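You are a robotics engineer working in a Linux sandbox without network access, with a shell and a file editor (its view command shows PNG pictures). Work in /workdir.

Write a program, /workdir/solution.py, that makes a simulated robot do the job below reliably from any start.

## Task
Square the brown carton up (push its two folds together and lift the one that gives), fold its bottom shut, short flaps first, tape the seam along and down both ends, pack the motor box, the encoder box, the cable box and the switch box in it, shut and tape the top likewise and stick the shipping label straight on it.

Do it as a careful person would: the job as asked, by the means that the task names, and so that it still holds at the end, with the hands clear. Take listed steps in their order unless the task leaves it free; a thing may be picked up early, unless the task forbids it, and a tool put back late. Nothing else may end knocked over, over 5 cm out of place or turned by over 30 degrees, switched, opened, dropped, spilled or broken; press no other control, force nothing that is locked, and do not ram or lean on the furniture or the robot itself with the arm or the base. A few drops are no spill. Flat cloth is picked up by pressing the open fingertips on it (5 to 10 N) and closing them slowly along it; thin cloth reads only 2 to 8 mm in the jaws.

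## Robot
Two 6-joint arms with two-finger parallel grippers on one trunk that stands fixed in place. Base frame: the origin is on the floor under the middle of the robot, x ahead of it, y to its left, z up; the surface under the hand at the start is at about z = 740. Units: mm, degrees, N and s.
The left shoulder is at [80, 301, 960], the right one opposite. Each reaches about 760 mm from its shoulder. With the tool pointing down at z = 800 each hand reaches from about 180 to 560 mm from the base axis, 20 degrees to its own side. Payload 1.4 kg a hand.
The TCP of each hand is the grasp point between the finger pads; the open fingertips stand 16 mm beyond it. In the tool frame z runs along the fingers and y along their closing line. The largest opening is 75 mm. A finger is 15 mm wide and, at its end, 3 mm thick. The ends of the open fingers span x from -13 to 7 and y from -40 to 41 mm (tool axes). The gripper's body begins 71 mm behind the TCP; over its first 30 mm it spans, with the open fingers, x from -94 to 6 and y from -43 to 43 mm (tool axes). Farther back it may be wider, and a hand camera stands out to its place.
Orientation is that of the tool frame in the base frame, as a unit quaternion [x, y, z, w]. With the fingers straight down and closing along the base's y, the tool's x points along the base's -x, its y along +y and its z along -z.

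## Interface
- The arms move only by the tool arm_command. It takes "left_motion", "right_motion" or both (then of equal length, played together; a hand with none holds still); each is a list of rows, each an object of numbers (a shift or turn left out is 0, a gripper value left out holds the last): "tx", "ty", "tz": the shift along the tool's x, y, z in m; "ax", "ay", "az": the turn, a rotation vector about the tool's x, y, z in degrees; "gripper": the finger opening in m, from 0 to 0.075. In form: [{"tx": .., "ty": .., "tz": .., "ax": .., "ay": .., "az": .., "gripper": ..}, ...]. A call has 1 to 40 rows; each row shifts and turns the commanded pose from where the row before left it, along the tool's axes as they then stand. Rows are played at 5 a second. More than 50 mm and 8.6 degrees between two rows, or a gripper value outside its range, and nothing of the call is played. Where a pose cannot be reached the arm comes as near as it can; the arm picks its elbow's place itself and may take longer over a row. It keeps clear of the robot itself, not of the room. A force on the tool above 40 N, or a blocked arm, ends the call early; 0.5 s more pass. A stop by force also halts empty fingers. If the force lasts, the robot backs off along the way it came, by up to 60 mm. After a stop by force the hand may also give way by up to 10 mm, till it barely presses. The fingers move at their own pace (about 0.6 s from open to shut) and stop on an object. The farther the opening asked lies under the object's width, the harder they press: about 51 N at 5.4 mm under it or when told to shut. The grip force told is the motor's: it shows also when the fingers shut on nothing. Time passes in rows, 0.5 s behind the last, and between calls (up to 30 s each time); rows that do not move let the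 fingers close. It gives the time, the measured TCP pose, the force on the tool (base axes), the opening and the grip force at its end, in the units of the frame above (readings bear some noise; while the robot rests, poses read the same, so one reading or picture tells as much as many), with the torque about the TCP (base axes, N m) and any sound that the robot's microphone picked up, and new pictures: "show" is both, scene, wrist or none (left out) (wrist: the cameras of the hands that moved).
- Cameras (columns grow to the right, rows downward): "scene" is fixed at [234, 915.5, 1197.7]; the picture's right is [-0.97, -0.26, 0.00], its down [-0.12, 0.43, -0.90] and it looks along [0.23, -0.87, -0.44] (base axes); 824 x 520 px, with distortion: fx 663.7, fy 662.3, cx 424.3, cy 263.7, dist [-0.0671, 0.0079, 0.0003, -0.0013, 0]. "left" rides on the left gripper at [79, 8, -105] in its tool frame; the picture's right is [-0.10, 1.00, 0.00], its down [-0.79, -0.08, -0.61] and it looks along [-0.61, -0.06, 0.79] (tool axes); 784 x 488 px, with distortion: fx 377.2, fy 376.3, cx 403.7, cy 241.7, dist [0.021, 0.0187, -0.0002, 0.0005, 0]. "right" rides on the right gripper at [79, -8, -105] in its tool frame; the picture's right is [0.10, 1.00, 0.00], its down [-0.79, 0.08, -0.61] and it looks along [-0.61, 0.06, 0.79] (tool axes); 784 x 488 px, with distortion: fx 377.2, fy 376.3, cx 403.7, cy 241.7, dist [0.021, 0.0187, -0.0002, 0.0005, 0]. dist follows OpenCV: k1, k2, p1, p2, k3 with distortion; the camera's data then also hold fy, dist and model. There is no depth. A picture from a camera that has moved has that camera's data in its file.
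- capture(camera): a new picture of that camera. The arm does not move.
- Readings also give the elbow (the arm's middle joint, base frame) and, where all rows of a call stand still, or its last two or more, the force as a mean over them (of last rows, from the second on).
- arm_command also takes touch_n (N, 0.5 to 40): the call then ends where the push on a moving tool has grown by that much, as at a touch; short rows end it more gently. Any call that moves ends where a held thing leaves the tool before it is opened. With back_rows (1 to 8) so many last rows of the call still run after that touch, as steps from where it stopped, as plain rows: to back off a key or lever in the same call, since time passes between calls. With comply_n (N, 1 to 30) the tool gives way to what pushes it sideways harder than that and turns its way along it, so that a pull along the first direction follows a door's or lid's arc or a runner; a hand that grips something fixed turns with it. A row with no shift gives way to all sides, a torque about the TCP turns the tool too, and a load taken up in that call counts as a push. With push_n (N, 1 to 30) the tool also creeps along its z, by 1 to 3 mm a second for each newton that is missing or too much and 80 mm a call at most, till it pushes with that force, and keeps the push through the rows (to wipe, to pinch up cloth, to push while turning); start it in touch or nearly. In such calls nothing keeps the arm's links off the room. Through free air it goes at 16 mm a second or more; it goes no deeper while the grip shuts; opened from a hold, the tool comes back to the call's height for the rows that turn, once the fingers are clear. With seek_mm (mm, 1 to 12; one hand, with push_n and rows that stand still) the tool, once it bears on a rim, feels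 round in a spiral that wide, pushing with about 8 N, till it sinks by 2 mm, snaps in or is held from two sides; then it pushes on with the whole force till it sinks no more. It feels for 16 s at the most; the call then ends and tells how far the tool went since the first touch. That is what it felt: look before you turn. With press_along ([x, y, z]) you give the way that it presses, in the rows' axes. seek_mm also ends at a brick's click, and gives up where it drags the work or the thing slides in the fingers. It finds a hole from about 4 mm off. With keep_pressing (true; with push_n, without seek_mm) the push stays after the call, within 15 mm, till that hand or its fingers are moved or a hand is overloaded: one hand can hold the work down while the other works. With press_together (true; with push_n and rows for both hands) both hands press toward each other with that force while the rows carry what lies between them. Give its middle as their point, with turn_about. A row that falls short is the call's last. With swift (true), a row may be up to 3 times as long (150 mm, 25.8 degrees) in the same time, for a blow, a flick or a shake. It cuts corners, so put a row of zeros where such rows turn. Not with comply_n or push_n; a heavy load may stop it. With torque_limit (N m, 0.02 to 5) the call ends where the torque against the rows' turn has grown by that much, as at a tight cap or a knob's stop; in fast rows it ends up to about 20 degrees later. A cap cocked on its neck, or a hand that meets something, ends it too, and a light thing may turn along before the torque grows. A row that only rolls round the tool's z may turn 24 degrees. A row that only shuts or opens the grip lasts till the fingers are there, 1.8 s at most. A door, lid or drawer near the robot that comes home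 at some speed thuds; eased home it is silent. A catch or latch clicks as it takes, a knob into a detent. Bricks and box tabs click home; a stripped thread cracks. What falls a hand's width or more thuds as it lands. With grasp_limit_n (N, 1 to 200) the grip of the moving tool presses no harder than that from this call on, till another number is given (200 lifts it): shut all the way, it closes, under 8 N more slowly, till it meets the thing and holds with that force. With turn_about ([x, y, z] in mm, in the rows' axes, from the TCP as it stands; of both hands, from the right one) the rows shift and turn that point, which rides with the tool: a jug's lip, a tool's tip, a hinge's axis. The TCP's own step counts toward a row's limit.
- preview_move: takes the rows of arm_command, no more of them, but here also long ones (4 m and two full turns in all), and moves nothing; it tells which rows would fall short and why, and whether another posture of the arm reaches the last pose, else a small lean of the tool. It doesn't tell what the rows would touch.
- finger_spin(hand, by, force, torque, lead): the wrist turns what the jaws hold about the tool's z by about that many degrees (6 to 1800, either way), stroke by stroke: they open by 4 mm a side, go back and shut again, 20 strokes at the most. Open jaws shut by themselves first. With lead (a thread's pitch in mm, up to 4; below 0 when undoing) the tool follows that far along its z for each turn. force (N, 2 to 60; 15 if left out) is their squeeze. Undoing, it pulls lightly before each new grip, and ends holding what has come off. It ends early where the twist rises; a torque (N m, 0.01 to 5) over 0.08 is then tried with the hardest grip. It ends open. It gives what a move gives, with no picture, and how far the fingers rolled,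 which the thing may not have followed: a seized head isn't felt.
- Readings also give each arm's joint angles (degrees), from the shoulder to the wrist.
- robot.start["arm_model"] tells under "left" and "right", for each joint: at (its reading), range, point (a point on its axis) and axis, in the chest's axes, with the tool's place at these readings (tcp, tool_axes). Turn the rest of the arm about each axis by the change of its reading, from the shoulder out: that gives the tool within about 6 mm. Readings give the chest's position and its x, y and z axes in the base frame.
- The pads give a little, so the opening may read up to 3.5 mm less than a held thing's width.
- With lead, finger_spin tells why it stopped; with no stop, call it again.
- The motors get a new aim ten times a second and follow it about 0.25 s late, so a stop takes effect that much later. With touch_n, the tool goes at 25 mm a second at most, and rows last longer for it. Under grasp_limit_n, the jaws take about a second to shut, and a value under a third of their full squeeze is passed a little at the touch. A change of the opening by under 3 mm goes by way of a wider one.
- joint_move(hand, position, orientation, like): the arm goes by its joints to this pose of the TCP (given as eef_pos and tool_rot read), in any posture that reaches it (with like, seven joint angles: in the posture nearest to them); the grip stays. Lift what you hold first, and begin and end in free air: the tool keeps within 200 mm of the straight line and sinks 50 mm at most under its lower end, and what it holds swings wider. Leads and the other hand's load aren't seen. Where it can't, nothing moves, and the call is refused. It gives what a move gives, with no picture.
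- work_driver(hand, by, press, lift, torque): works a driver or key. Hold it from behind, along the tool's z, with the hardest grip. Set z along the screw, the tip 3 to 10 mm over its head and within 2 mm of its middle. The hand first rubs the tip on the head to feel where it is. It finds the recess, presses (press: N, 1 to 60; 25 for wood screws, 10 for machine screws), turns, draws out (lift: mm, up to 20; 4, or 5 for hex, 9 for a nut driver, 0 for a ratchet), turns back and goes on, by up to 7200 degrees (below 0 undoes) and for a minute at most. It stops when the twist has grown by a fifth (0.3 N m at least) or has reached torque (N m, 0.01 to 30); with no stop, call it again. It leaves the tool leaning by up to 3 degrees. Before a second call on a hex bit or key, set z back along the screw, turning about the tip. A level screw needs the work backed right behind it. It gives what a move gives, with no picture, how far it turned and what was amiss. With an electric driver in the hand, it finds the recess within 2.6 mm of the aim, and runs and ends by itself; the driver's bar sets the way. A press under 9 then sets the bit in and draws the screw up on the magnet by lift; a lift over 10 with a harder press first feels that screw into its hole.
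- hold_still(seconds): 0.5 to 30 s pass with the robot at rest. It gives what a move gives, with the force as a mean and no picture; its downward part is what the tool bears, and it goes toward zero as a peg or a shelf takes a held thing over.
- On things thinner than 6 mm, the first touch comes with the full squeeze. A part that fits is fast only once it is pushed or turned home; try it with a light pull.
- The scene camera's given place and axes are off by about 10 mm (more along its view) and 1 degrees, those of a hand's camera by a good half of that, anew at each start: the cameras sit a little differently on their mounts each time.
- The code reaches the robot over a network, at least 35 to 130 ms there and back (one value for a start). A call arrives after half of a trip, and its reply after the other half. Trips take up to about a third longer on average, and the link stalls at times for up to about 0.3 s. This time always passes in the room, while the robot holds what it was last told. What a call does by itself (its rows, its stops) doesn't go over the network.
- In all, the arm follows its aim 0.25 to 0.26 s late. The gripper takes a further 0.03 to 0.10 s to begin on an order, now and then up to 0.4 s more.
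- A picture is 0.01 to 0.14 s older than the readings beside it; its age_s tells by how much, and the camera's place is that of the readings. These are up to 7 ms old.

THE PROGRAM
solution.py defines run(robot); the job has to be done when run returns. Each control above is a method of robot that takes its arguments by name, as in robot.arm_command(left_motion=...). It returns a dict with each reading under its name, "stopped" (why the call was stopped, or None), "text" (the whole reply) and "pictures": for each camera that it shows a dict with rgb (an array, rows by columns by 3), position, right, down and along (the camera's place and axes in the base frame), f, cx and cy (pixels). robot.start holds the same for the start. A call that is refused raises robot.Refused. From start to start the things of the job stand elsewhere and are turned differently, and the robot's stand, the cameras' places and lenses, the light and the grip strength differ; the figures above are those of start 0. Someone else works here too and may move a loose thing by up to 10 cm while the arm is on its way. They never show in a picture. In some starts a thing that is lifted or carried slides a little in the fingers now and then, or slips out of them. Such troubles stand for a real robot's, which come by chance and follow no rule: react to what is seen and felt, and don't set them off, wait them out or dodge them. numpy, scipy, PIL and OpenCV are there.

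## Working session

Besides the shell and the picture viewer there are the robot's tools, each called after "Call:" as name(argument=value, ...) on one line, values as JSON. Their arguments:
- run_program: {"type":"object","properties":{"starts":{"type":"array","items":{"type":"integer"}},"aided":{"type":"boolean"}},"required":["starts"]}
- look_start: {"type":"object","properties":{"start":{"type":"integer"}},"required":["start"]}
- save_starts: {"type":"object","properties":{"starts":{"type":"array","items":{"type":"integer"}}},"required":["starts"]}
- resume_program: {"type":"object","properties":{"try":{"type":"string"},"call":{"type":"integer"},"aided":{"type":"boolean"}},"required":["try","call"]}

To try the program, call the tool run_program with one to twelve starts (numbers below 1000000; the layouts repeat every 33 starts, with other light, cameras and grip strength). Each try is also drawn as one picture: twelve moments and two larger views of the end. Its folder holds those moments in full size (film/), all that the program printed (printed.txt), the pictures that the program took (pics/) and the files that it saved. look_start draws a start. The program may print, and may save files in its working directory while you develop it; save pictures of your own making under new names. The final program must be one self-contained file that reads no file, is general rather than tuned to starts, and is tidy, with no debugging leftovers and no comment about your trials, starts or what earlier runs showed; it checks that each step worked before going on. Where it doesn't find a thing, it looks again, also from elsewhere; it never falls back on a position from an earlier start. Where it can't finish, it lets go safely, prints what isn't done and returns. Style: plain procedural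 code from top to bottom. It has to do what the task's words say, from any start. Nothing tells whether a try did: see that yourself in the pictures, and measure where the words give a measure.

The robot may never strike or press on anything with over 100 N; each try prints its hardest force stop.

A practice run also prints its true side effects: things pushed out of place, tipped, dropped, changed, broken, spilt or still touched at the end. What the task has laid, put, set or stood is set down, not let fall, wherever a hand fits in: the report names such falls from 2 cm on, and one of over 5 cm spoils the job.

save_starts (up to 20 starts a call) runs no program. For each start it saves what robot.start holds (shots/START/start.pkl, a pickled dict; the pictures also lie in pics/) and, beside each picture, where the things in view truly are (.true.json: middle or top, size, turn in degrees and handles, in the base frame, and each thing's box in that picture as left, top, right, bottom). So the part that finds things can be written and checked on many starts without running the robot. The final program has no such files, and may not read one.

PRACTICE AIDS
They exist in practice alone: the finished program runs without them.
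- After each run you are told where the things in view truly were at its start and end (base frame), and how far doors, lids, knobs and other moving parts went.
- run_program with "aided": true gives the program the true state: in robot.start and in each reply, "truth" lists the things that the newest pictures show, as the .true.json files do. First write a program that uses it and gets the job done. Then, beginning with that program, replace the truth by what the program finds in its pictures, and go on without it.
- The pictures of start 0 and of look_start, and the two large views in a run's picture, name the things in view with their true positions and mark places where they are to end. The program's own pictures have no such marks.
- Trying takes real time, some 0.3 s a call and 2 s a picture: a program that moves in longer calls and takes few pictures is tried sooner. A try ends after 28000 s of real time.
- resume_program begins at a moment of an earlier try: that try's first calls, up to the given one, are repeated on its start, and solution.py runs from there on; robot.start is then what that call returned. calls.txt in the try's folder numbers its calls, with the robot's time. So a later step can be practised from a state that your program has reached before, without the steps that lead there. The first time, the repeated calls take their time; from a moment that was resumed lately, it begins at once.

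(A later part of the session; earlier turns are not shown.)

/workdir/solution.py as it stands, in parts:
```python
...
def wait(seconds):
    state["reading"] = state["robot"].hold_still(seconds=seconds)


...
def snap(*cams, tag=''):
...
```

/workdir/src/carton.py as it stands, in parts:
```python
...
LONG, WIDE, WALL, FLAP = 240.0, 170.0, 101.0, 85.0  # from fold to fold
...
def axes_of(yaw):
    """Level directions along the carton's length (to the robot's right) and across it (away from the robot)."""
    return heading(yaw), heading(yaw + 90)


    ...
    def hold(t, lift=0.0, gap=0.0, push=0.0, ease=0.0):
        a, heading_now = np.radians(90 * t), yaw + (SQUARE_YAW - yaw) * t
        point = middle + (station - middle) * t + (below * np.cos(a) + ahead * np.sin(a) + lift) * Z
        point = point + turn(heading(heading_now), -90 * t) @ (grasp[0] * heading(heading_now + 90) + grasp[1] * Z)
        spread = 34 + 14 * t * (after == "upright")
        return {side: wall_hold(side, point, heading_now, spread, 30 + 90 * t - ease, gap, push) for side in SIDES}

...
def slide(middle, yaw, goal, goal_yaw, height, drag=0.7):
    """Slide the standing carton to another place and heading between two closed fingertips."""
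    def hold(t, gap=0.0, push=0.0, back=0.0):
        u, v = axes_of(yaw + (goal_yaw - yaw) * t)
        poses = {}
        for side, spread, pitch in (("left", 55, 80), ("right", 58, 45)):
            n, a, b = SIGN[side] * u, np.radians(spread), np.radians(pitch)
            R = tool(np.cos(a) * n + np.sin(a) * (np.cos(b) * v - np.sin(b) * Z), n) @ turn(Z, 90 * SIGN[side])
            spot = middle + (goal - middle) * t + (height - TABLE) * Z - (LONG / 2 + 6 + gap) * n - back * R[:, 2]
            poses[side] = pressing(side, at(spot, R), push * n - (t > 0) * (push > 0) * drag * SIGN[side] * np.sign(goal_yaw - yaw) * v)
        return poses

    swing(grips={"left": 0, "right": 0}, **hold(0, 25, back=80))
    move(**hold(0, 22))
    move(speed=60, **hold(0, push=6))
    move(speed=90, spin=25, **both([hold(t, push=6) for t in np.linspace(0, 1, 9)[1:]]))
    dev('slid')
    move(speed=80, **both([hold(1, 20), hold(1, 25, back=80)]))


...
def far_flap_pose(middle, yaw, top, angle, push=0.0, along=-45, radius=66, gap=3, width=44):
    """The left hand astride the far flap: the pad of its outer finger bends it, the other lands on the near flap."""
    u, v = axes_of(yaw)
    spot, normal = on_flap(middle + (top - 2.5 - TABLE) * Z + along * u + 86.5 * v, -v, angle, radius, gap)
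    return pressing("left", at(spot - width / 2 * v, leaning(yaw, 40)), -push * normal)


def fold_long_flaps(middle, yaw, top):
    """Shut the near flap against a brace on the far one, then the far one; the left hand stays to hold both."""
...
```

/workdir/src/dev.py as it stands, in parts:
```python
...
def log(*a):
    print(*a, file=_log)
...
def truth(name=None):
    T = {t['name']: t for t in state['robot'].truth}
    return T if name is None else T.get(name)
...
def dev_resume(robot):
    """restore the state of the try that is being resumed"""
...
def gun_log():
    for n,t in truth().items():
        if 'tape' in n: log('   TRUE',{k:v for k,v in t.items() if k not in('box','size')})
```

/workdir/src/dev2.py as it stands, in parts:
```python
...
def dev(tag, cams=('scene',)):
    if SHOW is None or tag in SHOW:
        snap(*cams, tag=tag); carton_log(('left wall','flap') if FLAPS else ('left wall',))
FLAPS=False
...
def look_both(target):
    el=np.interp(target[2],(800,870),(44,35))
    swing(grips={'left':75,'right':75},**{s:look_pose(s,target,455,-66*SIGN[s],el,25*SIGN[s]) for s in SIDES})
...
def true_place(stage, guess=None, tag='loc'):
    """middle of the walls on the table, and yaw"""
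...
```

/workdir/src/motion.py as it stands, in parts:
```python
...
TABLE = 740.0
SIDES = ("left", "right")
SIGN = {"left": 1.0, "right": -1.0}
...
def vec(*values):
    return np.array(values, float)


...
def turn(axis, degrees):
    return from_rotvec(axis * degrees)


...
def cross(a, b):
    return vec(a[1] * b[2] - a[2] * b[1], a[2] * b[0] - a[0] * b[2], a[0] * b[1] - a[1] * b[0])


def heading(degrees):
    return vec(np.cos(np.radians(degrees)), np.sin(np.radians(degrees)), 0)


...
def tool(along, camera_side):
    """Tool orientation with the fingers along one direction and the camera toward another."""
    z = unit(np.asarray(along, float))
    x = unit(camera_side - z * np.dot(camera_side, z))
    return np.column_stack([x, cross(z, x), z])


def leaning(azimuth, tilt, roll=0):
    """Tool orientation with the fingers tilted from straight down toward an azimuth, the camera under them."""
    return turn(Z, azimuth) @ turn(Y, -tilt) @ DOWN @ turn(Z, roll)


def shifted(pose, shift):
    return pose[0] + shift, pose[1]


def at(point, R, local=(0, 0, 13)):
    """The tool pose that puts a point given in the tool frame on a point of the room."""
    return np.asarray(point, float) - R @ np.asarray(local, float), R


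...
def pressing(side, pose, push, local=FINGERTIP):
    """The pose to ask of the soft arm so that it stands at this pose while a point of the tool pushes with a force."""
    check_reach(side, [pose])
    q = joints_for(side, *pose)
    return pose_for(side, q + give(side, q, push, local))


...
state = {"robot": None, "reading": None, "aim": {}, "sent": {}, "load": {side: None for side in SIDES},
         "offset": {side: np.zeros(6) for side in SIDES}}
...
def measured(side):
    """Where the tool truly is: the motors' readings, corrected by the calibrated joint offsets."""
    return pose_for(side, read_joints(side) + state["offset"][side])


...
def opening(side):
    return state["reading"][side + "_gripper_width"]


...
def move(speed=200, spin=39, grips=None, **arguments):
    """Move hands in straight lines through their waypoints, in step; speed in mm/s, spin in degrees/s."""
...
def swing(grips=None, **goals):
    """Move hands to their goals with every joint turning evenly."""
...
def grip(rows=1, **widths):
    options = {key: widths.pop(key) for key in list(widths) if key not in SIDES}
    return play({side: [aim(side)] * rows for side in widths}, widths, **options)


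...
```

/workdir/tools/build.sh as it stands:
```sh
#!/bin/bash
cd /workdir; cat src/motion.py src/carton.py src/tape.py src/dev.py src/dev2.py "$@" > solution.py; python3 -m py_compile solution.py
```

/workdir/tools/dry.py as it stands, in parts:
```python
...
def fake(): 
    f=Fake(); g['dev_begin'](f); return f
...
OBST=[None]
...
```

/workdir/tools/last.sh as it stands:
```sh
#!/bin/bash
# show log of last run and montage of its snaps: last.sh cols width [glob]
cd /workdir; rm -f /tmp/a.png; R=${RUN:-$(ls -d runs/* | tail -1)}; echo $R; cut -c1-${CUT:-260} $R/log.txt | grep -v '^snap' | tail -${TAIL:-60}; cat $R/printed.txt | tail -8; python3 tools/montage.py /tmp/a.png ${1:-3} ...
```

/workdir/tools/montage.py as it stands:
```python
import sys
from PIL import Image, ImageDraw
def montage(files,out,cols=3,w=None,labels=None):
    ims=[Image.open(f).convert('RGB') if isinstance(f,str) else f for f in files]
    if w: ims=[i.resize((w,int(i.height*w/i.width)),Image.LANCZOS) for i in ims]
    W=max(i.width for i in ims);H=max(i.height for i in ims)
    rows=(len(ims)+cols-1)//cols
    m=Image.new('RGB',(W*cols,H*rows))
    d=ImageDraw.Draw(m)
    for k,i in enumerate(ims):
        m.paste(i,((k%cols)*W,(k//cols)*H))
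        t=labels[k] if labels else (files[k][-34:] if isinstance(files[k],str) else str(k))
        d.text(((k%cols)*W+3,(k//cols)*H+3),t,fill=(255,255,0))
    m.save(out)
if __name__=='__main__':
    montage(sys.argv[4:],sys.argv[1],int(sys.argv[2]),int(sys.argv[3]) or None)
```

```bash
cd /workdir && cat > src/tape.py <<'E'


# ---------------------------------------------------------------- tape gun
# The gun's own frame has its origin in the middle of the handle, x toward the roller and z up as it lies.

GUN_GRASP = vec(45, 0, -9)
TOOL_IN_GUN = turn(Y, -12) @ np.diag([1.0, -1.0, -1.0])
ROLLER = TOOL_IN_GUN.T @ (vec(235, -33.5, 0) - GUN_GRASP)
GUN_WEIGHT = (4.2 * Z, TOOL_IN_GUN.T @ (vec(110, 5, -3) - GUN_GRASP))


def shift_gun(handle, yaw, goal, goal_yaw):
    """Move and turn the gun as it lies on the table."""
    def over(place, angle, height):
        return place + 10 * heading(angle) + height * Z, tool(-Z, -heading(angle))

    swing(right=over(handle, yaw, 130), grips={"right": 66})
    move(speed=130, right=[over(handle, yaw, 45), over(handle, yaw, 26)])
    grip(right=0)
    state["load"]["right"] = (4.2 * Z, vec(-100, 0, 0))
    move(speed=110, spin=33, right=[over(handle, yaw, 34), over(goal, goal_yaw, 34), over(goal, goal_yaw, 28)])
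    state["load"]["right"] = None
    move(right=over(goal, goal_yaw, 26))
    grip(right=66)
    move(right=over(goal, goal_yaw, 130))


def lying_gun_pose(handle, yaw, lift=0.0):
    frame = turn(Z, yaw)
    return handle + (29 + lift) * Z + frame @ GUN_GRASP, frame @ TOOL_IN_GUN


def take_gun(handle, yaw):
    swing(right=lying_gun_pose(handle, yaw, 110), grips={"right": 60})
    move(speed=120, right=[lying_gun_pose(handle, yaw, 20), lying_gun_pose(handle, yaw, -2)])
    grip(right=0)
    state["load"]["right"] = GUN_WEIGHT
    move(speed=120, right=lying_gun_pose(handle, yaw, 170))


def lay_gun_down(handle, yaw):
    swing(right=lying_gun_pose(handle, yaw, 170))
    move(speed=120, right=lying_gun_pose(handle, yaw, 16))
    move(speed=40, right=lying_gun_pose(handle, yaw, -1))
    state["load"]["right"] = None
    move(right=lying_gun_pose(handle, yaw, -2))
    grip(right=60)
    move(right=lying_gun_pose(handle, yaw, 110))


def roller_pose(middle, yaw, top, along, height, lean, forward=0.0, down=0.0):
    """The gun upright over the seam, its roller so far along it from the middle and above the top, pushing."""
    t, a = -heading(yaw), np.radians(lean)
    x, y = -np.cos(a) * Z - np.sin(a) * t, np.sin(a) * Z - np.cos(a) * t
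    R = np.column_stack([x, y, cross(x, y)]) @ TOOL_IN_GUN
    return pressing("right", at(middle + along * t + (top + height - TABLE) * Z, R, ROLLER), forward * t - down * Z, ROLLER)


def lay_tape(middle, yaw, top):
    """Roll one strip up the right wall, along the seam and down the left wall, while the left hand holds the flaps."""
    u, v = axes_of(yaw)

    def roll(*points, speed=70):
        return move(speed=speed, right=[roller_pose(middle, yaw, top, *point) for point in points])

    def steady(push=0.0, back=0.0):
        R = leaning(-90, 55, -70)
        return pressing("left", at(middle + (top + 2 + back - TABLE) * Z - 45 * u + (66 + back) * v, R), -push * Z)

    swing(right=roller_pose(middle, yaw, top, -185, 70, 0))
    roll((-170, -62, 0), speed=130)
    dev('tape_pre')
    roll((-136, -62, 0, 5), speed=50)
    roll((-136, -30, 0, 5, -2), (-136, 0, 3, 5, -3), (-132.5, 8.5, 5, 4, 2), (-124, 12, 6, 3, 6), (-100, 12, 8, 3, 8),
         (-20, 12, 10, 3, 8))
    dev('tape_half')
    off = far_flap_pose(middle, yaw, top, 90, gap=2)
    move(speed=100, left=[off, shifted(off, 20 * Z - 20 * u)])
    dev('tape_off')
    move(left=steady(back=25), grips={"left": 0})
    move(speed=60, left=steady(14))
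    dev('tape_steady')
    roll((40, 12, 25, 3, 8), (105, 12, 38, 2, 7))
    dev('tape_top')
    roll((124, 12, 42, 1, 4), (150, 10, 46), (150, -15, 52), (136, -15, 54, -4), (136, -58, 54, -4, 1))
    dev('tape_end')
    roll((165, -50, 50), (185, -20, 42), (200, 40, 35), speed=100)
    dev('tape_cut')
    move(left=[steady(), steady(back=60)])
E
python3 - <<'E'
s=open('/workdir/src/carton.py').read()
s=s.replace("def hold(t, gap=0.0, push=0.0, back=0.0):","def hold(t, gap=0.0, push=0.0, away=0.0):")
s=s.replace("(LONG / 2 + 6 + gap) * n - back * R[:, 2]","(LONG / 2 + 6 + gap) * n + away * vec(-0.8, 0, 1)")
s=s.replace("**hold(0, 25, back=80))","**hold(0, 38, away=45))").replace("hold(1, 25, back=80)]))","hold(1, 38, away=45)]))")
open('/workdir/src/carton.py','w').write(s)
E
cat > exp/p3.py <<'E'
def true_gun():
    g=truth('red tape gun'); return vec(*g['handles'][0][:2],TABLE), g['yaw']
def run(robot):
    global FLAPS
    dev_resume(robot); FLAPS=True
    station=vec(400,0,TABLE); ts=vec(400,-45,TABLE)
    u,v=axes_of(-40)
    move(speed=80,**{s:[shifted(measured(s),-22*SIGN[s]*u),shifted(measured(s),-38*SIGN[s]*u+45*vec(-.8,0,1))] for s in SIDES})
    m,yaw=true_place('inverted',ts); log(m,yaw)
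    h,gy=true_gun(); log(h,gy)
    goal=vec(400,-375,TABLE)-turn(Z,55)@vec(94,18,0)
    shift_gun(h,gy,goal,55); dev('gun'); gun_log()
    fold_long_flaps(m,yaw,930); dev('held',('scene','left','right'))
E
tools/build.sh exp/p3.py; cat > /tmp/d2.py <<'E'
exec(open('/workdir/tools/dry.py').read())
for cx in (385,430):
  for top in (930,848):
    print(cx,top)
    f=fake(); ts=vec(cx,-45,TABLE); OBST[0]=None
    look_both(ts+100*Z)
    h=vec(305,-389,TABLE); goal=vec(400,-375,TABLE)-turn(Z,55)@vec(94,18,0)
    shift_gun(h,10,goal,55)
    fold_long_flaps(ts,-40,top); t=f.t
    take_gun(goal,55); lay_tape(ts,-40,top); print(f.t-t)
E
python3 /tmp/d2.py
```

```text
385 930
42.59999999999998
385 848
42.59999999999998
430 930
42.79999999999999
430 848
42.99999999999998
```

Call:
resume_program(try="050_start4", call=56, aided=true)

```text
start 4: the program ran to its end; ended at 133 s after 28 calls; force stops 0; side effects: spares carton back bottom is still touched; spares carton front bottom is still touched; picture: runs/051_start4/film.png
truly, at the start (base frame, mm): brown carton middle [430.0, 105.0, 742.0], turned -90.0 degrees; motor box middle [492.0, 329.0, 760.0], turned -51.0 degrees; brown carton inside top [385.0, 105.0, 828.0], turned -90.0 degrees; encoder box middle [512.0, 459.0, 757.0], turned -89.0 degrees; cable box middle [634.0, 184.0, 754.0], turned -118.0 degrees; switch box middle [625.0, 440.0, 755.0], turned 146.0 degrees; shipping label middle [625.0, -335.0, 815.0], turned -90.0 degrees; tennis ball middle [360.0, 500.0, 777.0], turned -90.0 degrees; brown carton back bottom flap middle [336.0, -65.0, 752.0], turned to 0.0 degrees (shut 90.0, open 0.0); brown carton right bottom flap middle [340.0, -100.0, 745.0], turned to -0.0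 degrees (shut 90.0, open 0.0); white dish middle [360.0, 500.0, 751.0], turned -90.0 degrees; brown carton back wall middle [430.0, -65.0, 752.0], turned to 178.0 degrees (shut 90.0, open 0.0); brown carton front bottom flap middle [336.0, 105.0, 742.0], turned to 0.0 degrees (shut 90.0, open 0.0); brown carton right wall middle [430.0, -100.0, 745.0], turned to 2.0 degrees (shut 90.0, open 0.0); blue shorts middle [26.0, 643.0, 766.0], its own corners (two of the hem, then the upper outer ends) [[76.0, 628.0, 741.0], [-6.0, 598.0, 741.0], [-17.0, 655.0, 761.0], [-9.0, 674.0, 741.0]], the middle of its top edge [-56.0, 623.0, 759.0], 28% lying open; brown carton left bottom flap middle [340.0, 140.0, 749.0], turned to 0.0 degrees (shut 90.0, open 0.0)
truly, at the end (base frame, mm): brown carton middle [304.0, -112.0, 876.0], turned -49.0 degrees; motor box middle [492.0, 329.0, 760.0], turned -51.0 degrees; brown carton inside top [370.0, -56.0, 921.0], turned -49.0 degrees; encoder box middle [512.0, 459.0, 757.0], turned -89.0 degrees; switch box middle [625.0, 440.0, 755.0], turned 146.0 degrees; shipping label middle [625.0, -335.0, 815.0], turned -90.0 degrees; brown carton left bottom flap middle [319.0, 1.0, 921.0], turned to 91.9 degrees (shut 90.0, open 0.0); brown carton back bottom flap middle [407.0, -32.0, 927.0], turned to 90.3 degrees (shut 90.0, open 0.0); brown carton front bottom flap middle [337.0, -84.0, 926.0], turned to 90.3 degrees (shut 90.0, open 0.0); brown carton left wall middle [292.0, 34.0, 876.0], turned to 87.8 degrees (shut 90.0, open 0.0); brown carton back wall middle [440.0, -3.0, 876.0], turned to 92.2 degrees (shut 90.0, open 0.0); brown carton right bottom flap middle [425.0, -116.0, 922.0], turned to 91.5 degrees (shut 90.0,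 open 0.0); brown carton left top flap middle [293.0, 34.0, 786.0], turned to 0.0 degrees (shut 90.0, open 0.0); brown carton front top flap middle [309.0, -109.0, 782.0], turned to 7.0 degrees (shut 90.0, open 0.0); brown carton right wall middle [452.0, -150.0, 876.0], turned to 87.8 degrees (shut 90.0, open 0.0); brown carton right top flap middle [452.0, -150.0, 786.0], turned to -0.0 degrees (shut 90.0, open 0.0)
truly, parts that move: brown carton back bottom flap turns from 90 (shut) to 0 (open) degrees: 0 at the start, 0 to 90.3 on the way, 90.3 at the end; brown carton right bottom flap turns from 90 (shut) to 0 (open) degrees: -0 at the start, -0 to 154 on the way, 91.5 at the end; brown carton back wall turns from 90 (shut) to 0 (open) degrees: 178 at the start, 87.5 to 178 on the way, 92.2 at the end; brown carton front bottom flap turns from 90 (shut) to 0 (open) degrees: 0 at the start, -1.2 to 90.4 on the way, 90.3 at the end; brown carton right wall turns from 90 (shut) to 0 (open) degrees: 2 at the start, 2 to 92.5 on the way, 87.8 at the end; brown carton left bottom flap turns from 90 (shut) to 0 (open) degrees: 0 at the start, 0 to 152.1 on the way, 91.9 at the end; brown carton left wall turns from 90 (shut) to 0 (open) degrees: 86.3 at the start, 86.3 to 92.5 on the way, 87.8 at the end; brown carton back top flap turns from 90 (shut) to 0 (open) degrees: 0 at the start, 0 to 0.9 on the way, 0.5 at the end
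```

```bash
cd /workdir && CUT=200 tools/last.sh 4 400
```

```text
runs/051_start4
resumed /workdir/runs/050_start4/states.pkl 56
#57 t=95.9 rt=3  L[233.5  62.3 952.3] e[-0.1  2.   0.1] F[ 1.4  0.3 -2.1] w0.0 R[ 492.5 -160.9  939.5] e[ 0.4  0.9 -4.2] F[3.7 0.2 1.3] w0.0 
#58 t=100.5 rt=10  L[ 281.2  184.9 1070.4] e[0.5 0.9 1.4] F[-1.5 -0.9 -2.3] w75.1 R[ 282.2 -273.4 1067.4] e[ 1.5  0.5 -1.5] F[1.  1.  2.8] w75.1 
   TRUE c[310.0, -105.0, 876.0] yaw-50.0 tilt90 babo=0.0 bato=0.5 frbo=-1.2 frto=0.4 lebo=90.4 leto=0.0 lewa=87.7 ribo=91.6 rito=-0.0
[376.6 -49.1 740. ] -50.0
[ 305. -389.  740.] 10.0
#62 t=103.7 rt=18  R[ 315.  -386.2  869.1] e[ 0.2  1.1 -0.9] F[-1.9  0.8 -0.4] w66.1 
#63 t=105.3 rt=19  R[ 315.8 -386.6  766.9] e[0.9 0.7 0.9] F[0.5 0.9 1.8] w66.1 
#64 t=106.4 rt=21  R[ 315.7 -387.3  766.5] e[ 0.8 -0.   0.5] F[-0.1  0.3  1. ] w21.8 
#65 t=108.8 rt=26  R[ 368.9 -453.7  771.5] e[2.3 0.4 3.5] F[-0.2  1.1 -2.2] w21.8 
#66 t=109.5 rt=27  R[ 368.2 -454.2  770.5] e[ 1.7 -0.   4.5] F[-0.7  1.1  1. ] w21.8 
#67 t=110.8 rt=28  R[ 367.5 -453.5  766.2] e[0.9 0.6 0.2] F[-0.9 -0.4 -0.4] w66.1 
#68 t=112.0 rt=30  R[ 367.  -454.   866.6] e[ 0.4  0.1 -3.4] F[-0.8  1.  -1.8] w66.1 
   TRUE c[310.0, -105.0, 876.0] yaw-50.0 tilt90 babo=0.0 bato=0.5 frbo=-1.2 frto=0.4 lebo=90.4 leto=0.0 lewa=87.7 ribo=91.6 rito=-0.0
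   TRUE {'name': 'red tape gun', 'centre': [398.0, -373.0, 769.0], 'yaw': 55.0, 'tilt': 0, 'foot_top_z': [740.0, 798.0], 'handles': [[358.0, -460.0, 769.0]]}
#70 t=114.6 rt=34  L[ 437.2    2.7 1076. ] e[-0.7  2.6  3.5] F[-4.9  3.4 -4.7] w59.9 R[ 275.  -153.1 1036.9] e[ 1.9 -2.3 -0.6] F[ 0.3 -0.3  0.5] w0.0 
#71 t=115.7 rt=35  L[439.5   2.  984.7] e[1.7 1.9 2.3] F[ 1.6 -1.9  1.6] w59.9 R[ 296.  -132.6  996.6] e[-0.1 -1.  -0.9] F[-0.2  0.3  0.6] w0.0 
   TRUE c[310.0, -105.0, 876.0] yaw-50.0 tilt90 babo=0.0 bato=0.5 frbo=-1.2 frto=0.4 lebo=90.4 leto=0.0 lewa=87.7 ribo=91.6 rito=-0.0
#73 t=119.6 rt=43  L[423.1 -10.4 982.4] e[4.6 5.4 0.4] F[ 0.6  1.6 -1.2] w60.1 R[357.2 -82.  965.3] e[11.8 11.8 25.4] F[-1.1 -1.6  7. ] w0.0 
   TRUE c[312.0, -105.0, 876.0] yaw-49.0 tilt90 babo=3.0 bato=0.9 frbo=60.3 frto=0.1 lebo=90.4 leto=0.0 lewa=87.7 ribo=91.6 rito=-0.0
#75 t=122.2 rt=49  L[423.3 -10.2 983.3] e[3.4 4.5 1.1] F[ 0.1  0.4 -1.5] w59.9 R[354.  -88.8 934.6] e[53.3 49.6 61.6] F[-0.1  3.8 17.2] w0.0 
   TRUE c[304.0, -113.0, 876.0] yaw-49.0 tilt90 babo=1.4 bato=0.2 frbo=90.3 frto=7.3 lebo=90.4 leto=0.0 lewa=87.7 ribo=91.6 rito=-0.0
#77 t=123.9 rt=53  L[ 401.1   39.9 1004.1] e[1.7 0.2 0.6] F[ 2.6 -2.1  0.9] w43.9 
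#78 t=127.7 rt=59  L[340.6  -2.8 950.4] e[ 27.1 -15.5  36.9] F[ 1.8 -0.1  6.3] w44.1 R[354.1 -87.1 935.6] e[45.7 47.2 60.2] F[-1.9 -0.5 15.2] w0.0 
   TRUE c[304.0, -112.0, 876.0] yaw-49.0 tilt90 babo=82.3 bato=0.6 frbo=90.3 frto=6.9 lebo=90.4 leto=0.0 lewa=87.7 ribo=91.5 rito=-0.0
#80 t=129.7 rt=63  L[336.9   2.1 936.5] e[ 60.6 -60.4  78.8] F[-0.3  0.8 20.8] w43.9 
#81 t=132.5 rt=67  R[ 248.3 -187.7 1009.3] e[ 2.   1.3 -0.1] F[ 0.1  1.7 -0.4] w0.0 
   TRUE c[304.0, -112.0, 876.0] yaw-49.0 tilt90 babo=90.3 frbo=90.3 frto=7.0 lebo=91.9 leto=0.0 lewa=87.8 ribo=91.5 rito=-0.0
```

View /tmp/a.png

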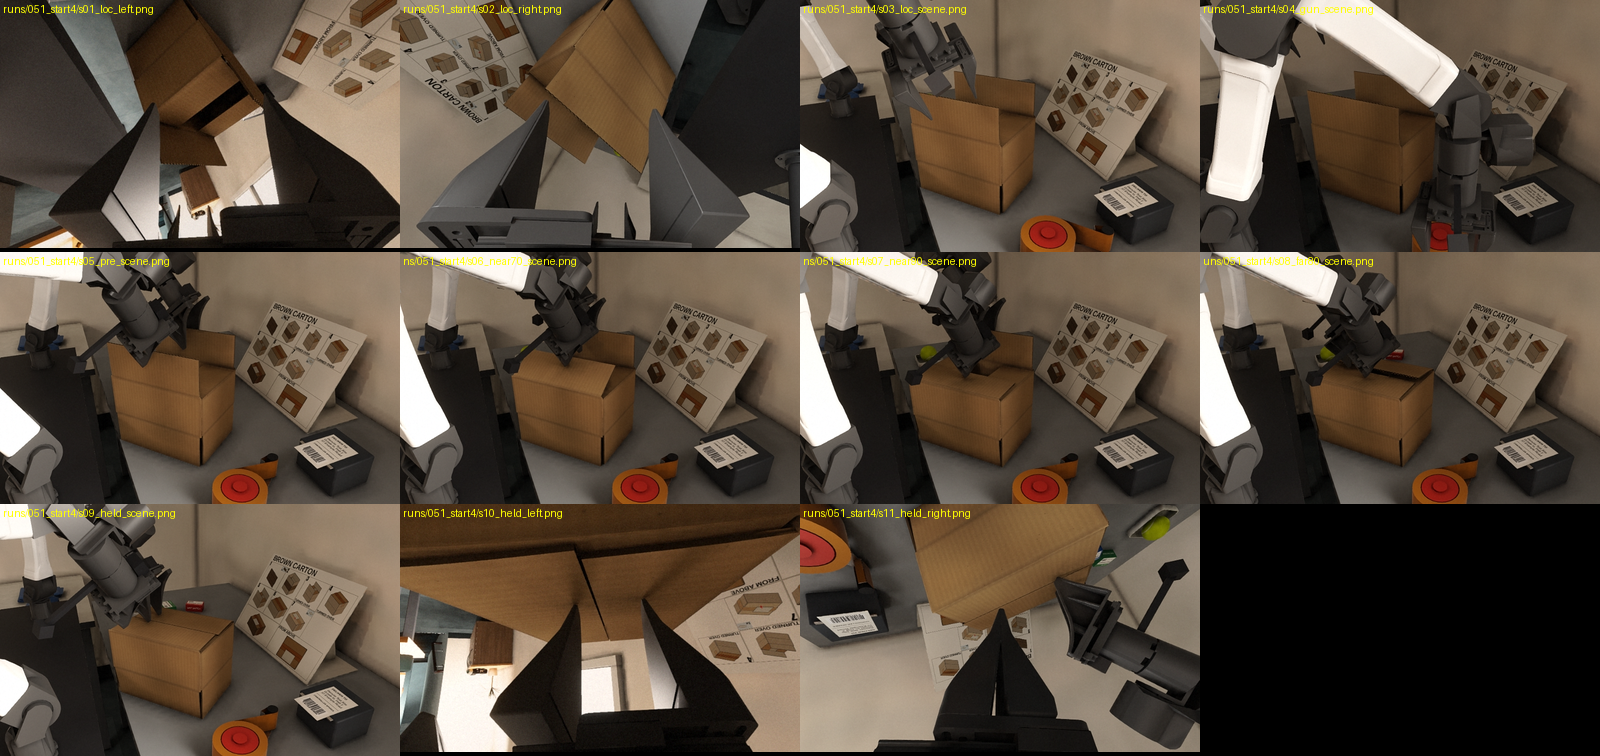

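```bash
cd /workdir && cat >> src/dev2.py <<'E'
def true_gun():
    g=truth('red tape gun'); return vec(*g['handles'][0][:2],TABLE), g['yaw']
E
cat > exp/p4.py <<'E'
def run(robot):
    global FLAPS
    dev_resume(robot); FLAPS=True
    m,yaw=vec(369.7,-54.9,TABLE),-49
    h=vec(358,-460,TABLE)
    take_gun(h,55); dev('gun',('scene','right'))
    lay_tape(m,yaw,930)
    lay_gun_down(h,55)
    m,yaw=true_place('inverted',m); log(m,yaw); gun_log()
E
tools/build.sh exp/p4.py
```

```text
(no output)
```

Call:
resume_program(try="051_start4", call=81, aided=true)

```text
start 4: the program crashed; ended at 143 s after 8 calls; force stops 0; side effects: tape gun on the floor; spares carton back bottom is still touched; spares carton front bottom is still touched; picture: runs/052_start4/film.png
truly, at the start (base frame, mm): brown carton middle [430.0, 105.0, 742.0], turned -90.0 degrees; motor box middle [492.0, 329.0, 760.0], turned -51.0 degrees; brown carton inside top [385.0, 105.0, 828.0], turned -90.0 degrees; encoder box middle [512.0, 459.0, 757.0], turned -89.0 degrees; cable box middle [634.0, 184.0, 754.0], turned -118.0 degrees; switch box middle [625.0, 440.0, 755.0], turned 146.0 degrees; shipping label middle [625.0, -335.0, 815.0], turned -90.0 degrees; tennis ball middle [360.0, 500.0, 777.0], turned -90.0 degrees; brown carton back bottom flap middle [336.0, -65.0, 752.0], turned to 0.0 degrees (shut 90.0, open 0.0); brown carton right bottom flap middle [340.0, -100.0, 745.0], turned to -0.0 degrees (shut 90.0, open 0.0); white dish middle [360.0, 500.0, 751.0], turned -90.0 degrees; brown carton back wall middle [430.0, -65.0, 752.0], turned to 178.0 degrees (shut 90.0, open 0.0); brown carton front bottom flap middle [336.0, 105.0, 742.0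], turned to 0.0 degrees (shut 90.0, open 0.0); brown carton right wall middle [430.0, -100.0, 745.0], turned to 2.0 degrees (shut 90.0, open 0.0); blue shorts middle [26.0, 643.0, 766.0], its own corners (two of the hem, then the upper outer ends) [[76.0, 628.0, 741.0], [-6.0, 598.0, 741.0], [-17.0, 655.0, 761.0], [-9.0, 674.0, 741.0]], the middle of its top edge [-56.0, 623.0, 759.0], 28% lying open; brown carton left bottom flap middle [340.0, 140.0, 749.0], turned to 0.0 degrees (shut 90.0, open 0.0)
truly, at the end (base frame, mm): brown carton middle [316.0, -123.0, 876.0], turned -49.0 degrees; brown carton inside top [381.0, -66.0, 921.0], turned -49.0 degrees; encoder box middle [512.0, 459.0, 757.0], turned -89.0 degrees; cable box middle [634.0, 184.0, 754.0], turned -118.0 degrees; switch box middle [625.0, 440.0, 755.0], turned 146.0 degrees; shipping label middle [625.0, -335.0, 815.0], turned -90.0 degrees; brown carton left bottom flap middle [330.0, -10.0, 922.0], turned to 91.5 degrees (shut 90.0, open 0.0); brown carton back bottom flap middle [418.0, -41.0, 935.0], turned to 79.2 degrees (shut 90.0, open 0.0); brown carton front bottom flap middle [348.0, -95.0, 933.0], turned to 82.6 degrees (shut 90.0, open 0.0); brown carton left wall middle [303.0, 23.0, 876.0], turned to 87.7 degrees (shut 90.0, open 0.0); brown carton back wall middle [450.0, -13.0, 876.0], turned to 92.3 degrees (shut 90.0, open 0.0); brown carton right bottom flap middle [436.0, -126.0, 922.0], turned to 91.5 degrees (shut 90.0, open 0.0); brown carton left top flap middle [303.0, 23.0, 787.0], turned to 0.0 degrees (shut 90.0, open 0.0); brown carton right wall middle [463.0, -160.0, 876.0], turned to 87.7 degrees (shut 90.0, open 0.0); brown carton front top flap middle [317.0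, -122.0, 783.0], turned to 1.8 degrees (shut 90.0, open 0.0); brown carton right top flap middle [463.0, -160.0, 787.0], turned to -0.0 degrees (shut 90.0, open 0.0)
truly, parts that move: brown carton back bottom flap turns from 90 (shut) to 0 (open) degrees: 0 at the start, 0 to 90.3 on the way, 79.2 at the end; brown carton right bottom flap turns from 90 (shut) to 0 (open) degrees: -0 at the start, -0 to 91.8 on the way, 91.5 at the end; brown carton back wall turns from 90 (shut) to 0 (open) degrees: 178 at the start, 91.6 to 178 on the way, 92.3 at the end; brown carton front bottom flap turns from 90 (shut) to 0 (open) degrees: 0 at the start, -1.2 to 90.4 on the way, 82.6 at the end; brown carton right wall turns from 90 (shut) to 0 (open) degrees: 2 at the start, 2 to 88.4 on the way, 87.7 at the end; brown carton left bottom flap turns from 90 (shut) to 0 (open) degrees: 0 at the start, 0 to 91.9 on the way, 91.5 at the end; brown carton left wall turns from 90 (shut) to 0 (open) degrees: 88.4 at the start, 87.7 to 88.4 on the way, 87.7 at the end; brown carton right top flap turns from 90 (shut) to 0 (open) degrees: -0 at the start, -0 to -0 on the way, -0 at the end
Traceback (most recent call last):
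  File "solution.py", line 717, in run
    lay_tape(m,yaw,930)
    ~~~~~~~~^^^^^^^^^^^
  File "solution.py", line 564, in lay_tape
    roll((-170, -62, 0), speed=130)
    ~~~~^^^^^^^^^^^^^^^^^^^^^^^^^^^
  File "solution.py", line 557, in roll
    return move(speed=speed, right=[roller_pose(middle, yaw, top, *point) for point in points])
  File "solution.py", line 233, in move
    return play(paths, grips, **arguments)
  File "solution.py", line 675, in play
    return _play(paths, grips, **options)
  File "solution.py", line 212, in play
    state["reading"] = state["robot"].arm_command(**motions, **options)
                       ~~~~~~~~~~~~~~~~~~~~~~~~~~^^^^^^^^^^^^^^^^^^^^^^
  File "solution.py", line 596, in f
    r = getattr(s.r, name)(**k); s.n += 1
Refused: row 1 steps farther than a row can; nothing moved
```

```bash
cd /workdir && CUT=200 tools/last.sh 4 400
```

```text
runs/052_start4
resumed /workdir/runs/051_start4/states.pkl 81
#82 t=137.0 rt=6  R[ 381.5 -420.8  868.3] e[-2.3  2.3 -1.7] F[-1.8  2.9  0. ] w60.1 
#83 t=138.6 rt=8  R[ 383.9 -423.8  757.3] e[ 0.1 -0.7 -0.7] F[-0.5 -0.4  1.4] w60.1 
#84 t=139.8 rt=10  R[ 384.9 -424.2  757.4] e[ 1.1 -1.1 -0.6] F[ 1.  -0.1  2.6] w22.0 
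#85 t=141.9 rt=14  R[ 390.4 -419.3  937.6] e[6.6 3.8 7.6] F[-0.2  0.4 -2.4] w2.3 
   TRUE c[304.0, -112.0, 876.0] yaw-49.0 tilt90 babo=90.3 frbo=90.3 frto=6.9 lebo=91.9 leto=0.0 lewa=87.8 ribo=91.5
#88 t=143.0 rt=18  R[ 392.2 -417.2  939. ] e[-127.6 -203.3 -251. ] F[-1.   0.6  0.2] w0.0 heard: thud ; stopped in row 2 (right hand): the held thing left the tool; the commanded pose is now the measu
  File "solution.py", line 596, in f
    r = getattr(s.r, name)(**k); s.n += 1
           ~~~~~~~~~~~~^^
Refused: row 1 steps farther than a row can; nothing moved
```

View /tmp/a.png

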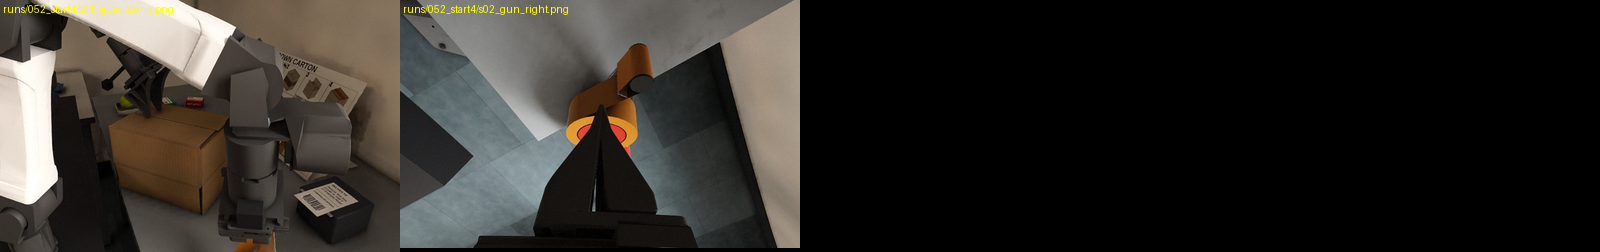

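```bash
cd /workdir && cat > exp/p5.py <<'E'
def run(robot):
    dev_resume(robot)
    h=vec(358,-460,TABLE)
    state["load"]["right"] = GUN_WEIGHT
    for z in (5,15,30,50,80,120):
        why=move(speed=60,right=lying_gun_pose(h,55,z)); snap('right',tag=f'z{z}'); gun_log()
        if why: break
    wait(3); snap('right',tag='w'); gun_log()
E
tools/build.sh exp/p5.py; grep -n "" runs/034_start4/log.txt | tail -3 | cut -c1-200; grep -l "tag='lift'" runs/*/solution.py | head -3
```

```text
31:snap s09_held_scene call 84
32:snap s10_held_left call 85
33:   TRUE c[297.0, 4.0, 876.0] yaw-92.0 tilt90 babo=90.3 frbo=90.3 lebo=91.5 lewa=87.7 ribo=92.4 riwa=87.7
runs/036_start4/solution.py
```

Call:
resume_program(try="052_start4", call=84, aided=true)

```text
start 4: the program ran to its end; ended at 150 s after 14 calls; force stops 0; side effects: spares carton back bottom is still touched; spares carton front bottom is still touched; tape gun is still touched; picture: runs/053_start4/film.png
truly, at the start (base frame, mm): brown carton middle [430.0, 105.0, 742.0], turned -90.0 degrees; motor box middle [492.0, 329.0, 760.0], turned -51.0 degrees; brown carton inside top [385.0, 105.0, 828.0], turned -90.0 degrees; encoder box middle [512.0, 459.0, 757.0], turned -89.0 degrees; cable box middle [634.0, 184.0, 754.0], turned -118.0 degrees; switch box middle [625.0, 440.0, 755.0], turned 146.0 degrees; shipping label middle [625.0, -335.0, 815.0], turned -90.0 degrees; tennis ball middle [360.0, 500.0, 777.0], turned -90.0 degrees; brown carton back bottom flap middle [336.0, -65.0, 752.0], turned to 0.0 degrees (shut 90.0, open 0.0); brown carton right bottom flap middle [340.0, -100.0, 745.0], turned to -0.0 degrees (shut 90.0, open 0.0); white dish middle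 [360.0, 500.0, 751.0], turned -90.0 degrees; brown carton back wall middle [430.0, -65.0, 752.0], turned to 178.0 degrees (shut 90.0, open 0.0); brown carton front bottom flap middle [336.0, 105.0, 742.0], turned to 0.0 degrees (shut 90.0, open 0.0); brown carton right wall middle [430.0, -100.0, 745.0], turned to 2.0 degrees (shut 90.0, open 0.0); blue shorts middle [26.0, 643.0, 766.0], its own corners (two of the hem, then the upper outer ends) [[76.0, 628.0, 741.0], [-6.0, 598.0, 741.0], [-17.0, 655.0, 761.0], [-9.0, 674.0, 741.0]], the middle of its top edge [-56.0, 623.0, 759.0], 28% lying open; brown carton left bottom flap middle [340.0, 140.0, 749.0], turned to 0.0 degrees (shut 90.0, open 0.0)
truly, at the end (base frame, mm): brown carton middle [304.0, -112.0, 876.0], turned -49.0 degrees; brown carton inside top [370.0, -56.0, 921.0], turned -49.0 degrees; encoder box middle [512.0, 459.0, 757.0], turned -89.0 degrees; shipping label middle [625.0, -335.0, 815.0], turned -90.0 degrees; brown carton left bottom flap middle [319.0, 0.0, 921.0], turned to 91.9 degrees (shut 90.0, open 0.0); brown carton back bottom flap middle [407.0, -32.0, 927.0], turned to 90.3 degrees (shut 90.0, open 0.0); red tape gun middle [394.0, -369.0, 888.0], turned 55.0 degrees; brown carton front bottom flap middle [337.0, -84.0, 926.0], turned to 90.3 degrees (shut 90.0, open 0.0); brown carton left wall middle [292.0, 34.0, 876.0], turned to 87.8 degrees (shut 90.0, open 0.0); brown carton back wall middle [440.0, -3.0, 876.0], turned to 92.2 degrees (shut 90.0, open 0.0); brown carton right bottom flap middle [425.0, -116.0, 922.0], turned to 91.5 degrees (shut 90.0, open 0.0); brown carton left top flap middle [293.0, 34.0, 786.0], turned to 0.0 degrees (shut 90.0, open 0.0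); brown carton front top flap middle [309.0, -109.0, 782.0], turned to 6.9 degrees (shut 90.0, open 0.0); brown carton right wall middle [452.0, -150.0, 876.0], turned to 87.8 degrees (shut 90.0, open 0.0); brown carton right top flap middle [452.0, -150.0, 786.0], turned to -0.0 degrees (shut 90.0, open 0.0); label feeder middle [651.0, -335.0, 777.0], turned -90.0 degrees
truly, parts that move: brown carton back bottom flap turns from 90 (shut) to 0 (open) degrees: 0 at the start, 0 to 90.3 on the way, 90.3 at the end; brown carton right bottom flap turns from 90 (shut) to 0 (open) degrees: -0 at the start, -0 to 91.5 on the way, 91.5 at the end; brown carton back wall turns from 90 (shut) to 0 (open) degrees: 178 at the start, 92.2 to 178 on the way, 92.2 at the end; brown carton front bottom flap turns from 90 (shut) to 0 (open) degrees: 0 at the start, 0 to 90.3 on the way, 90.3 at the end; brown carton right wall turns from 90 (shut) to 0 (open) degrees: 2 at the start, 2 to 87.8 on the way, 87.8 at the end; brown carton left bottom flap turns from 90 (shut) to 0 (open) degrees: 0 at the start, 0 to 91.9 on the way, 91.9 at the end; brown carton left wall turns from 90 (shut) to 0 (open) degrees: 87.8 at the start, 87.8 to 87.8 on the way, 87.8 at the end; brown carton left top flap turns from 90 (shut) to 0 (open) degrees: 0 at the start, 0 to 0 on the way, 0 at the end
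```

```bash
cd /workdir && CUT=200 tools/last.sh 4 400
```

```text
runs/053_start4
resumed /workdir/runs/052_start4/states.pkl 84
#85 t=140.5 rt=2  R[ 383.4 -420.8  760.9] e[-0.4  2.3 -4.1] F[ 0.2  0.2 -4.4] w21.8 
   TRUE {'name': 'red tape gun', 'centre': [394.0, -369.0, 771.0], 'yaw': 55.0, 'tilt': 1, 'foot_top_z': [739.0, 803.0], 'handles': [[355.0, -456.0, 773.0]]}
#87 t=141.3 rt=6  R[ 383.2 -422.8  771.1] e[-0.6  0.4 -3.9] F[-0.5 -0.3 -7.7] w21.8 
   TRUE {'name': 'red tape gun', 'centre': [394.0, -369.0, 781.0], 'yaw': 55.0, 'tilt': 1, 'foot_top_z': [749.0, 814.0], 'handles': [[355.0, -456.0, 783.0]]}
#89 t=142.4 rt=11  R[ 384.2 -422.   786.7] e[ 0.4  1.1 -3.3] F[ 1.1  0.2 -4.5] w21.8 
   TRUE {'name': 'red tape gun', 'centre': [394.0, -370.0, 797.0], 'yaw': 55.0, 'tilt': 2, 'foot_top_z': [764.0, 830.0], 'handles': [[355.0, -456.0, 799.0]]}
#91 t=143.4 rt=15  R[ 384.3 -421.4  807.2] e[ 0.4  1.8 -2.8] F[-1.1  0.3 -6.6] w21.8 
   TRUE {'name': 'red tape gun', 'centre': [393.0, -369.0, 817.0], 'yaw': 55.0, 'tilt': 2, 'foot_top_z': [784.0, 849.0], 'handles': [[354.0, -456.0, 819.0]]}
#93 t=144.7 rt=20  R[ 384.6 -422.3  837.9] e[ 0.8  0.8 -2.1] F[-0.5  0.4 -4.4] w21.8 
   TRUE {'name': 'red tape gun', 'centre': [393.0, -369.0, 848.0], 'yaw': 55.0, 'tilt': 2, 'foot_top_z': [815.0, 880.0], 'handles': [[355.0, -456.0, 849.0]]}
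#95 t=146.1 rt=27  R[ 385.1 -421.2  877.5] e[ 1.3  1.9 -2.5] F[ 1.1 -0.9 -4.9] w21.8 
   TRUE {'name': 'red tape gun', 'centre': [393.0, -369.0, 888.0], 'yaw': 55.0, 'tilt': 2, 'foot_top_z': [855.0, 920.0], 'handles': [[355.0, -456.0, 889.0]]}
#97 t=149.8 rt=37 {'seconds': 3} L[336.    2.3 934.4] e[ 59.7 -60.1  76.7] F[-0.5  0.1 21. ] w43.9 R[ 385.5 -421.5  877.5] e[ 1.6  1.7 -2.5] F[ 0.6  0.6 -4.6] w21.8 
   TRUE {'name': 'red tape gun', 'centre': [394.0, -369.0, 888.0], 'yaw': 55.0, 'tilt': 2, 'foot_top_z': [855.0, 920.0], 'handles': [[355.0, -456.0, 889.0]]}
```

View /tmp/a.png

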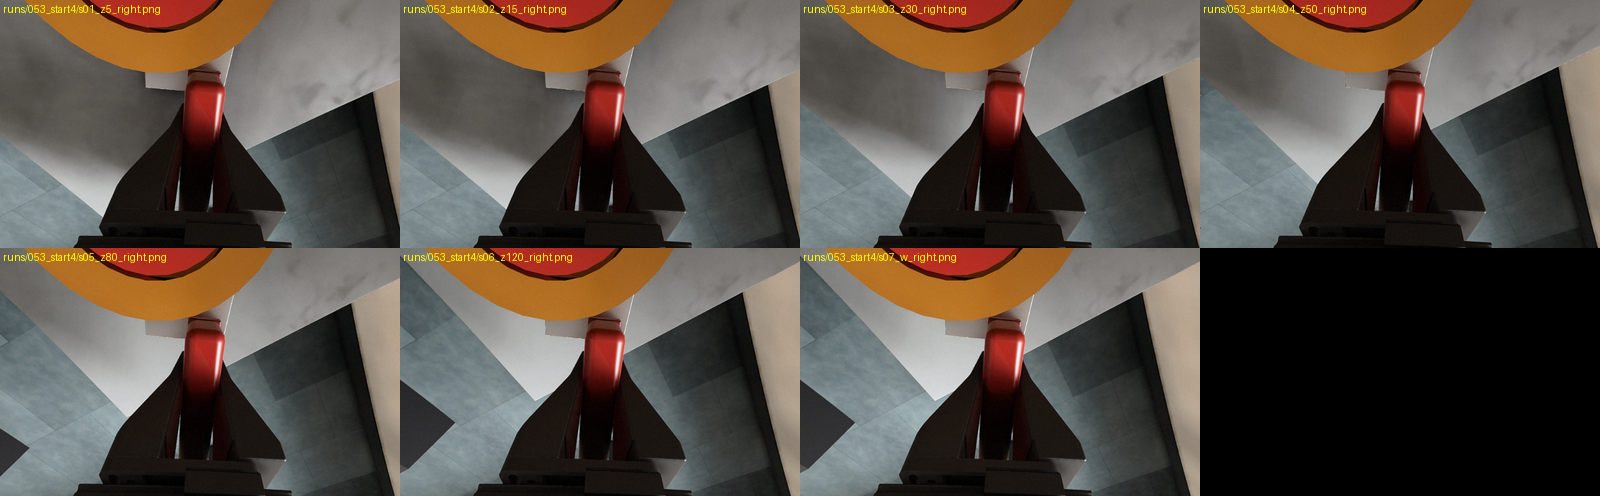

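```bash
cd /workdir && cat > exp/p5.py <<'E'
def run(robot):
    dev_resume(robot)
    h=vec(358,-460,TABLE)
    for z,sp in ((145,60),(170,60),(200,60),(20,120),(170,120),(20,200),(170,200)):
        why=move(speed=sp,right=lying_gun_pose(h,55,z)); snap('right',tag=f'z{z}'); gun_log()
        if why or opening('right')<15: break
E
tools/build.sh exp/p5.py; sed -n '/gun/,$p' runs/036_start4/log.txt | cut -c1-200 | head -8
```

```text
   TRUE {'name': 'red tape gun', 'centre': [318.0, -323.0, 769.0], 'yaw': 74.0, 'tilt': 0, 'foot_top_z': [740.0, 799.0], 'handles': [[308.0, -417.0, 769.0]]}
#98 t=117.9 rt=12  R[ 317.6 -377.6  871. ] e[-4.8 -2.9 -9. ] F[-1.2 -0.2 -5.6] w21.8 
#99 t=119.4 rt=14 {'seconds': 1} L[380.6  60.4 938.7] e[ 39.9 -42.4  67.7] F[-0.5  1.  20. ] w43.7 R[ 317.6 -378.1  870.6] e[-4.8 -3.4 -9.4] F[ 0.   0.2 -5.6] w21.8 
time: 119.4
left_eef_pos: [376.0, 62.1, 938.7]
left_tool_rot: [0.633, 0.698, -0.243, 0.229]
left_wrist_force: [-0.5, 1.0, 20.0]
left_mean force: [-1.26, 0.54, 20.61]
```

Call:
resume_program(try="053_start4", call=97, aided=true)

```text
start 4: the program ran to its end; ended at 161 s after 14 calls; force stops 0; side effects: spares carton back bottom is still touched; spares carton front bottom is still touched; tape gun is still touched; picture: runs/054_start4/film.png
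truly, at the start (base frame, mm): brown carton middle [430.0, 105.0, 742.0], turned -90.0 degrees; motor box middle [492.0, 329.0, 760.0], turned -51.0 degrees; brown carton inside top [385.0, 105.0, 828.0], turned -90.0 degrees; encoder box middle [512.0, 459.0, 757.0], turned -89.0 degrees; cable box middle [634.0, 184.0, 754.0], turned -118.0 degrees; switch box middle [625.0, 440.0, 755.0], turned 146.0 degrees; shipping label middle [625.0, -335.0, 815.0], turned -90.0 degrees; tennis ball middle [360.0, 500.0, 777.0], turned -90.0 degrees; brown carton back bottom flap middle [336.0, -65.0, 752.0], turned to 0.0 degrees (shut 90.0, open 0.0); brown carton right bottom flap middle [340.0, -100.0, 745.0], turned to -0.0 degrees (shut 90.0, open 0.0); white dish middle [360.0, 500.0, 751.0], turned -90.0 degrees; brown carton back wall middle [430.0, -65.0, 752.0], turned to 178.0 degrees (shut 90.0, open 0.0); brown carton front bottom flap middle [336.0, 105.0, 742.0], turned to 0.0 degrees (shut 90.0, open 0.0); brown carton right wall middle [430.0, -100.0, 745.0], turned to 2.0 degrees (shut 90.0, open 0.0); blue shorts middle [26.0, 643.0, 766.0], its own corners (two of the hem, then the upper outer ends) [[76.0, 628.0, 741.0], [-6.0, 598.0, 741.0], [-17.0, 655.0, 761.0], [-9.0, 674.0, 741.0]], the middle of its top edge [-56.0, 623.0, 759.0], 28% lying open; brown carton left bottom flap middle [340.0, 140.0, 749.0], turned to 0.0 degrees (shut 90.0, open 0.0)
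truly, at the end (base frame, mm): brown carton middle [304.0, -112.0, 876.0], turned -49.0 degrees; brown carton inside top [370.0, -56.0, 921.0], turned -49.0 degrees; encoder box middle [512.0, 459.0, 757.0], turned -89.0 degrees; switch box middle [625.0, 440.0, 755.0], turned 146.0 degrees; shipping label middle [625.0, -335.0, 815.0], turned -90.0 degrees; brown carton left bottom flap middle [319.0, 0.0, 921.0], turned to 91.9 degrees (shut 90.0, open 0.0); brown carton back bottom flap middle [407.0, -32.0, 927.0], turned to 90.3 degrees (shut 90.0, open 0.0); red tape gun middle [391.0, -369.0, 937.0], turned 55.0 degrees; brown carton front bottom flap middle [337.0, -84.0, 926.0], turned to 90.3 degrees (shut 90.0, open 0.0); brown carton left wall middle [292.0, 34.0, 876.0], turned to 87.8 degrees (shut 90.0, open 0.0); brown carton back wall middle [440.0, -3.0, 876.0], turned to 92.2 degrees (shut 90.0, open 0.0); brown carton right bottom flap middle [425.0, -117.0, 922.0], turned to 91.5 degrees (shut 90.0, open 0.0); brown carton left top flap middle [293.0, 34.0, 786.0], turned to 0.0 degrees (shut 90.0, open 0.0); brown carton front top flap middle [309.0, -109.0, 782.0], turned to 6.9 degrees (shut 90.0, open 0.0); brown carton right wall middle [452.0, -150.0, 876.0], turned to 87.8 degrees (shut 90.0, open 0.0); brown carton right top flap middle [452.0, -150.0, 786.0], turned to -0.0 degrees (shut 90.0, open 0.0)
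truly, parts that move: brown carton back bottom flap turns from 90 (shut) to 0 (open) degrees: 0 at the start, 0 to 90.3 on the way, 90.3 at the end; brown carton right bottom flap turns from 90 (shut) to 0 (open) degrees: -0 at the start, -0 to 91.5 on the way, 91.5 at the end; brown carton back wall turns from 90 (shut) to 0 (open) degrees: 178 at the start, 92.2 to 178 on the way, 92.2 at the end; brown carton front bottom flap turns from 90 (shut) to 0 (open) degrees: 0 at the start, 0 to 90.3 on the way, 90.3 at the end; brown carton right wall turns from 90 (shut) to 0 (open) degrees: 2 at the start, 2 to 87.8 on the way, 87.8 at the end; brown carton left bottom flap turns from 90 (shut) to 0 (open) degrees: 0 at the start, 0 to 91.9 on the way, 91.9 at the end; brown carton left wall turns from 90 (shut) to 0 (open) degrees: 87.8 at the start, 87.8 to 87.8 on the way, 87.8 at the end; brown carton left top flap turns from 90 (shut) to 0 (open) degrees: 0 at the start, 0 to 0 on the way, 0 at the end
```

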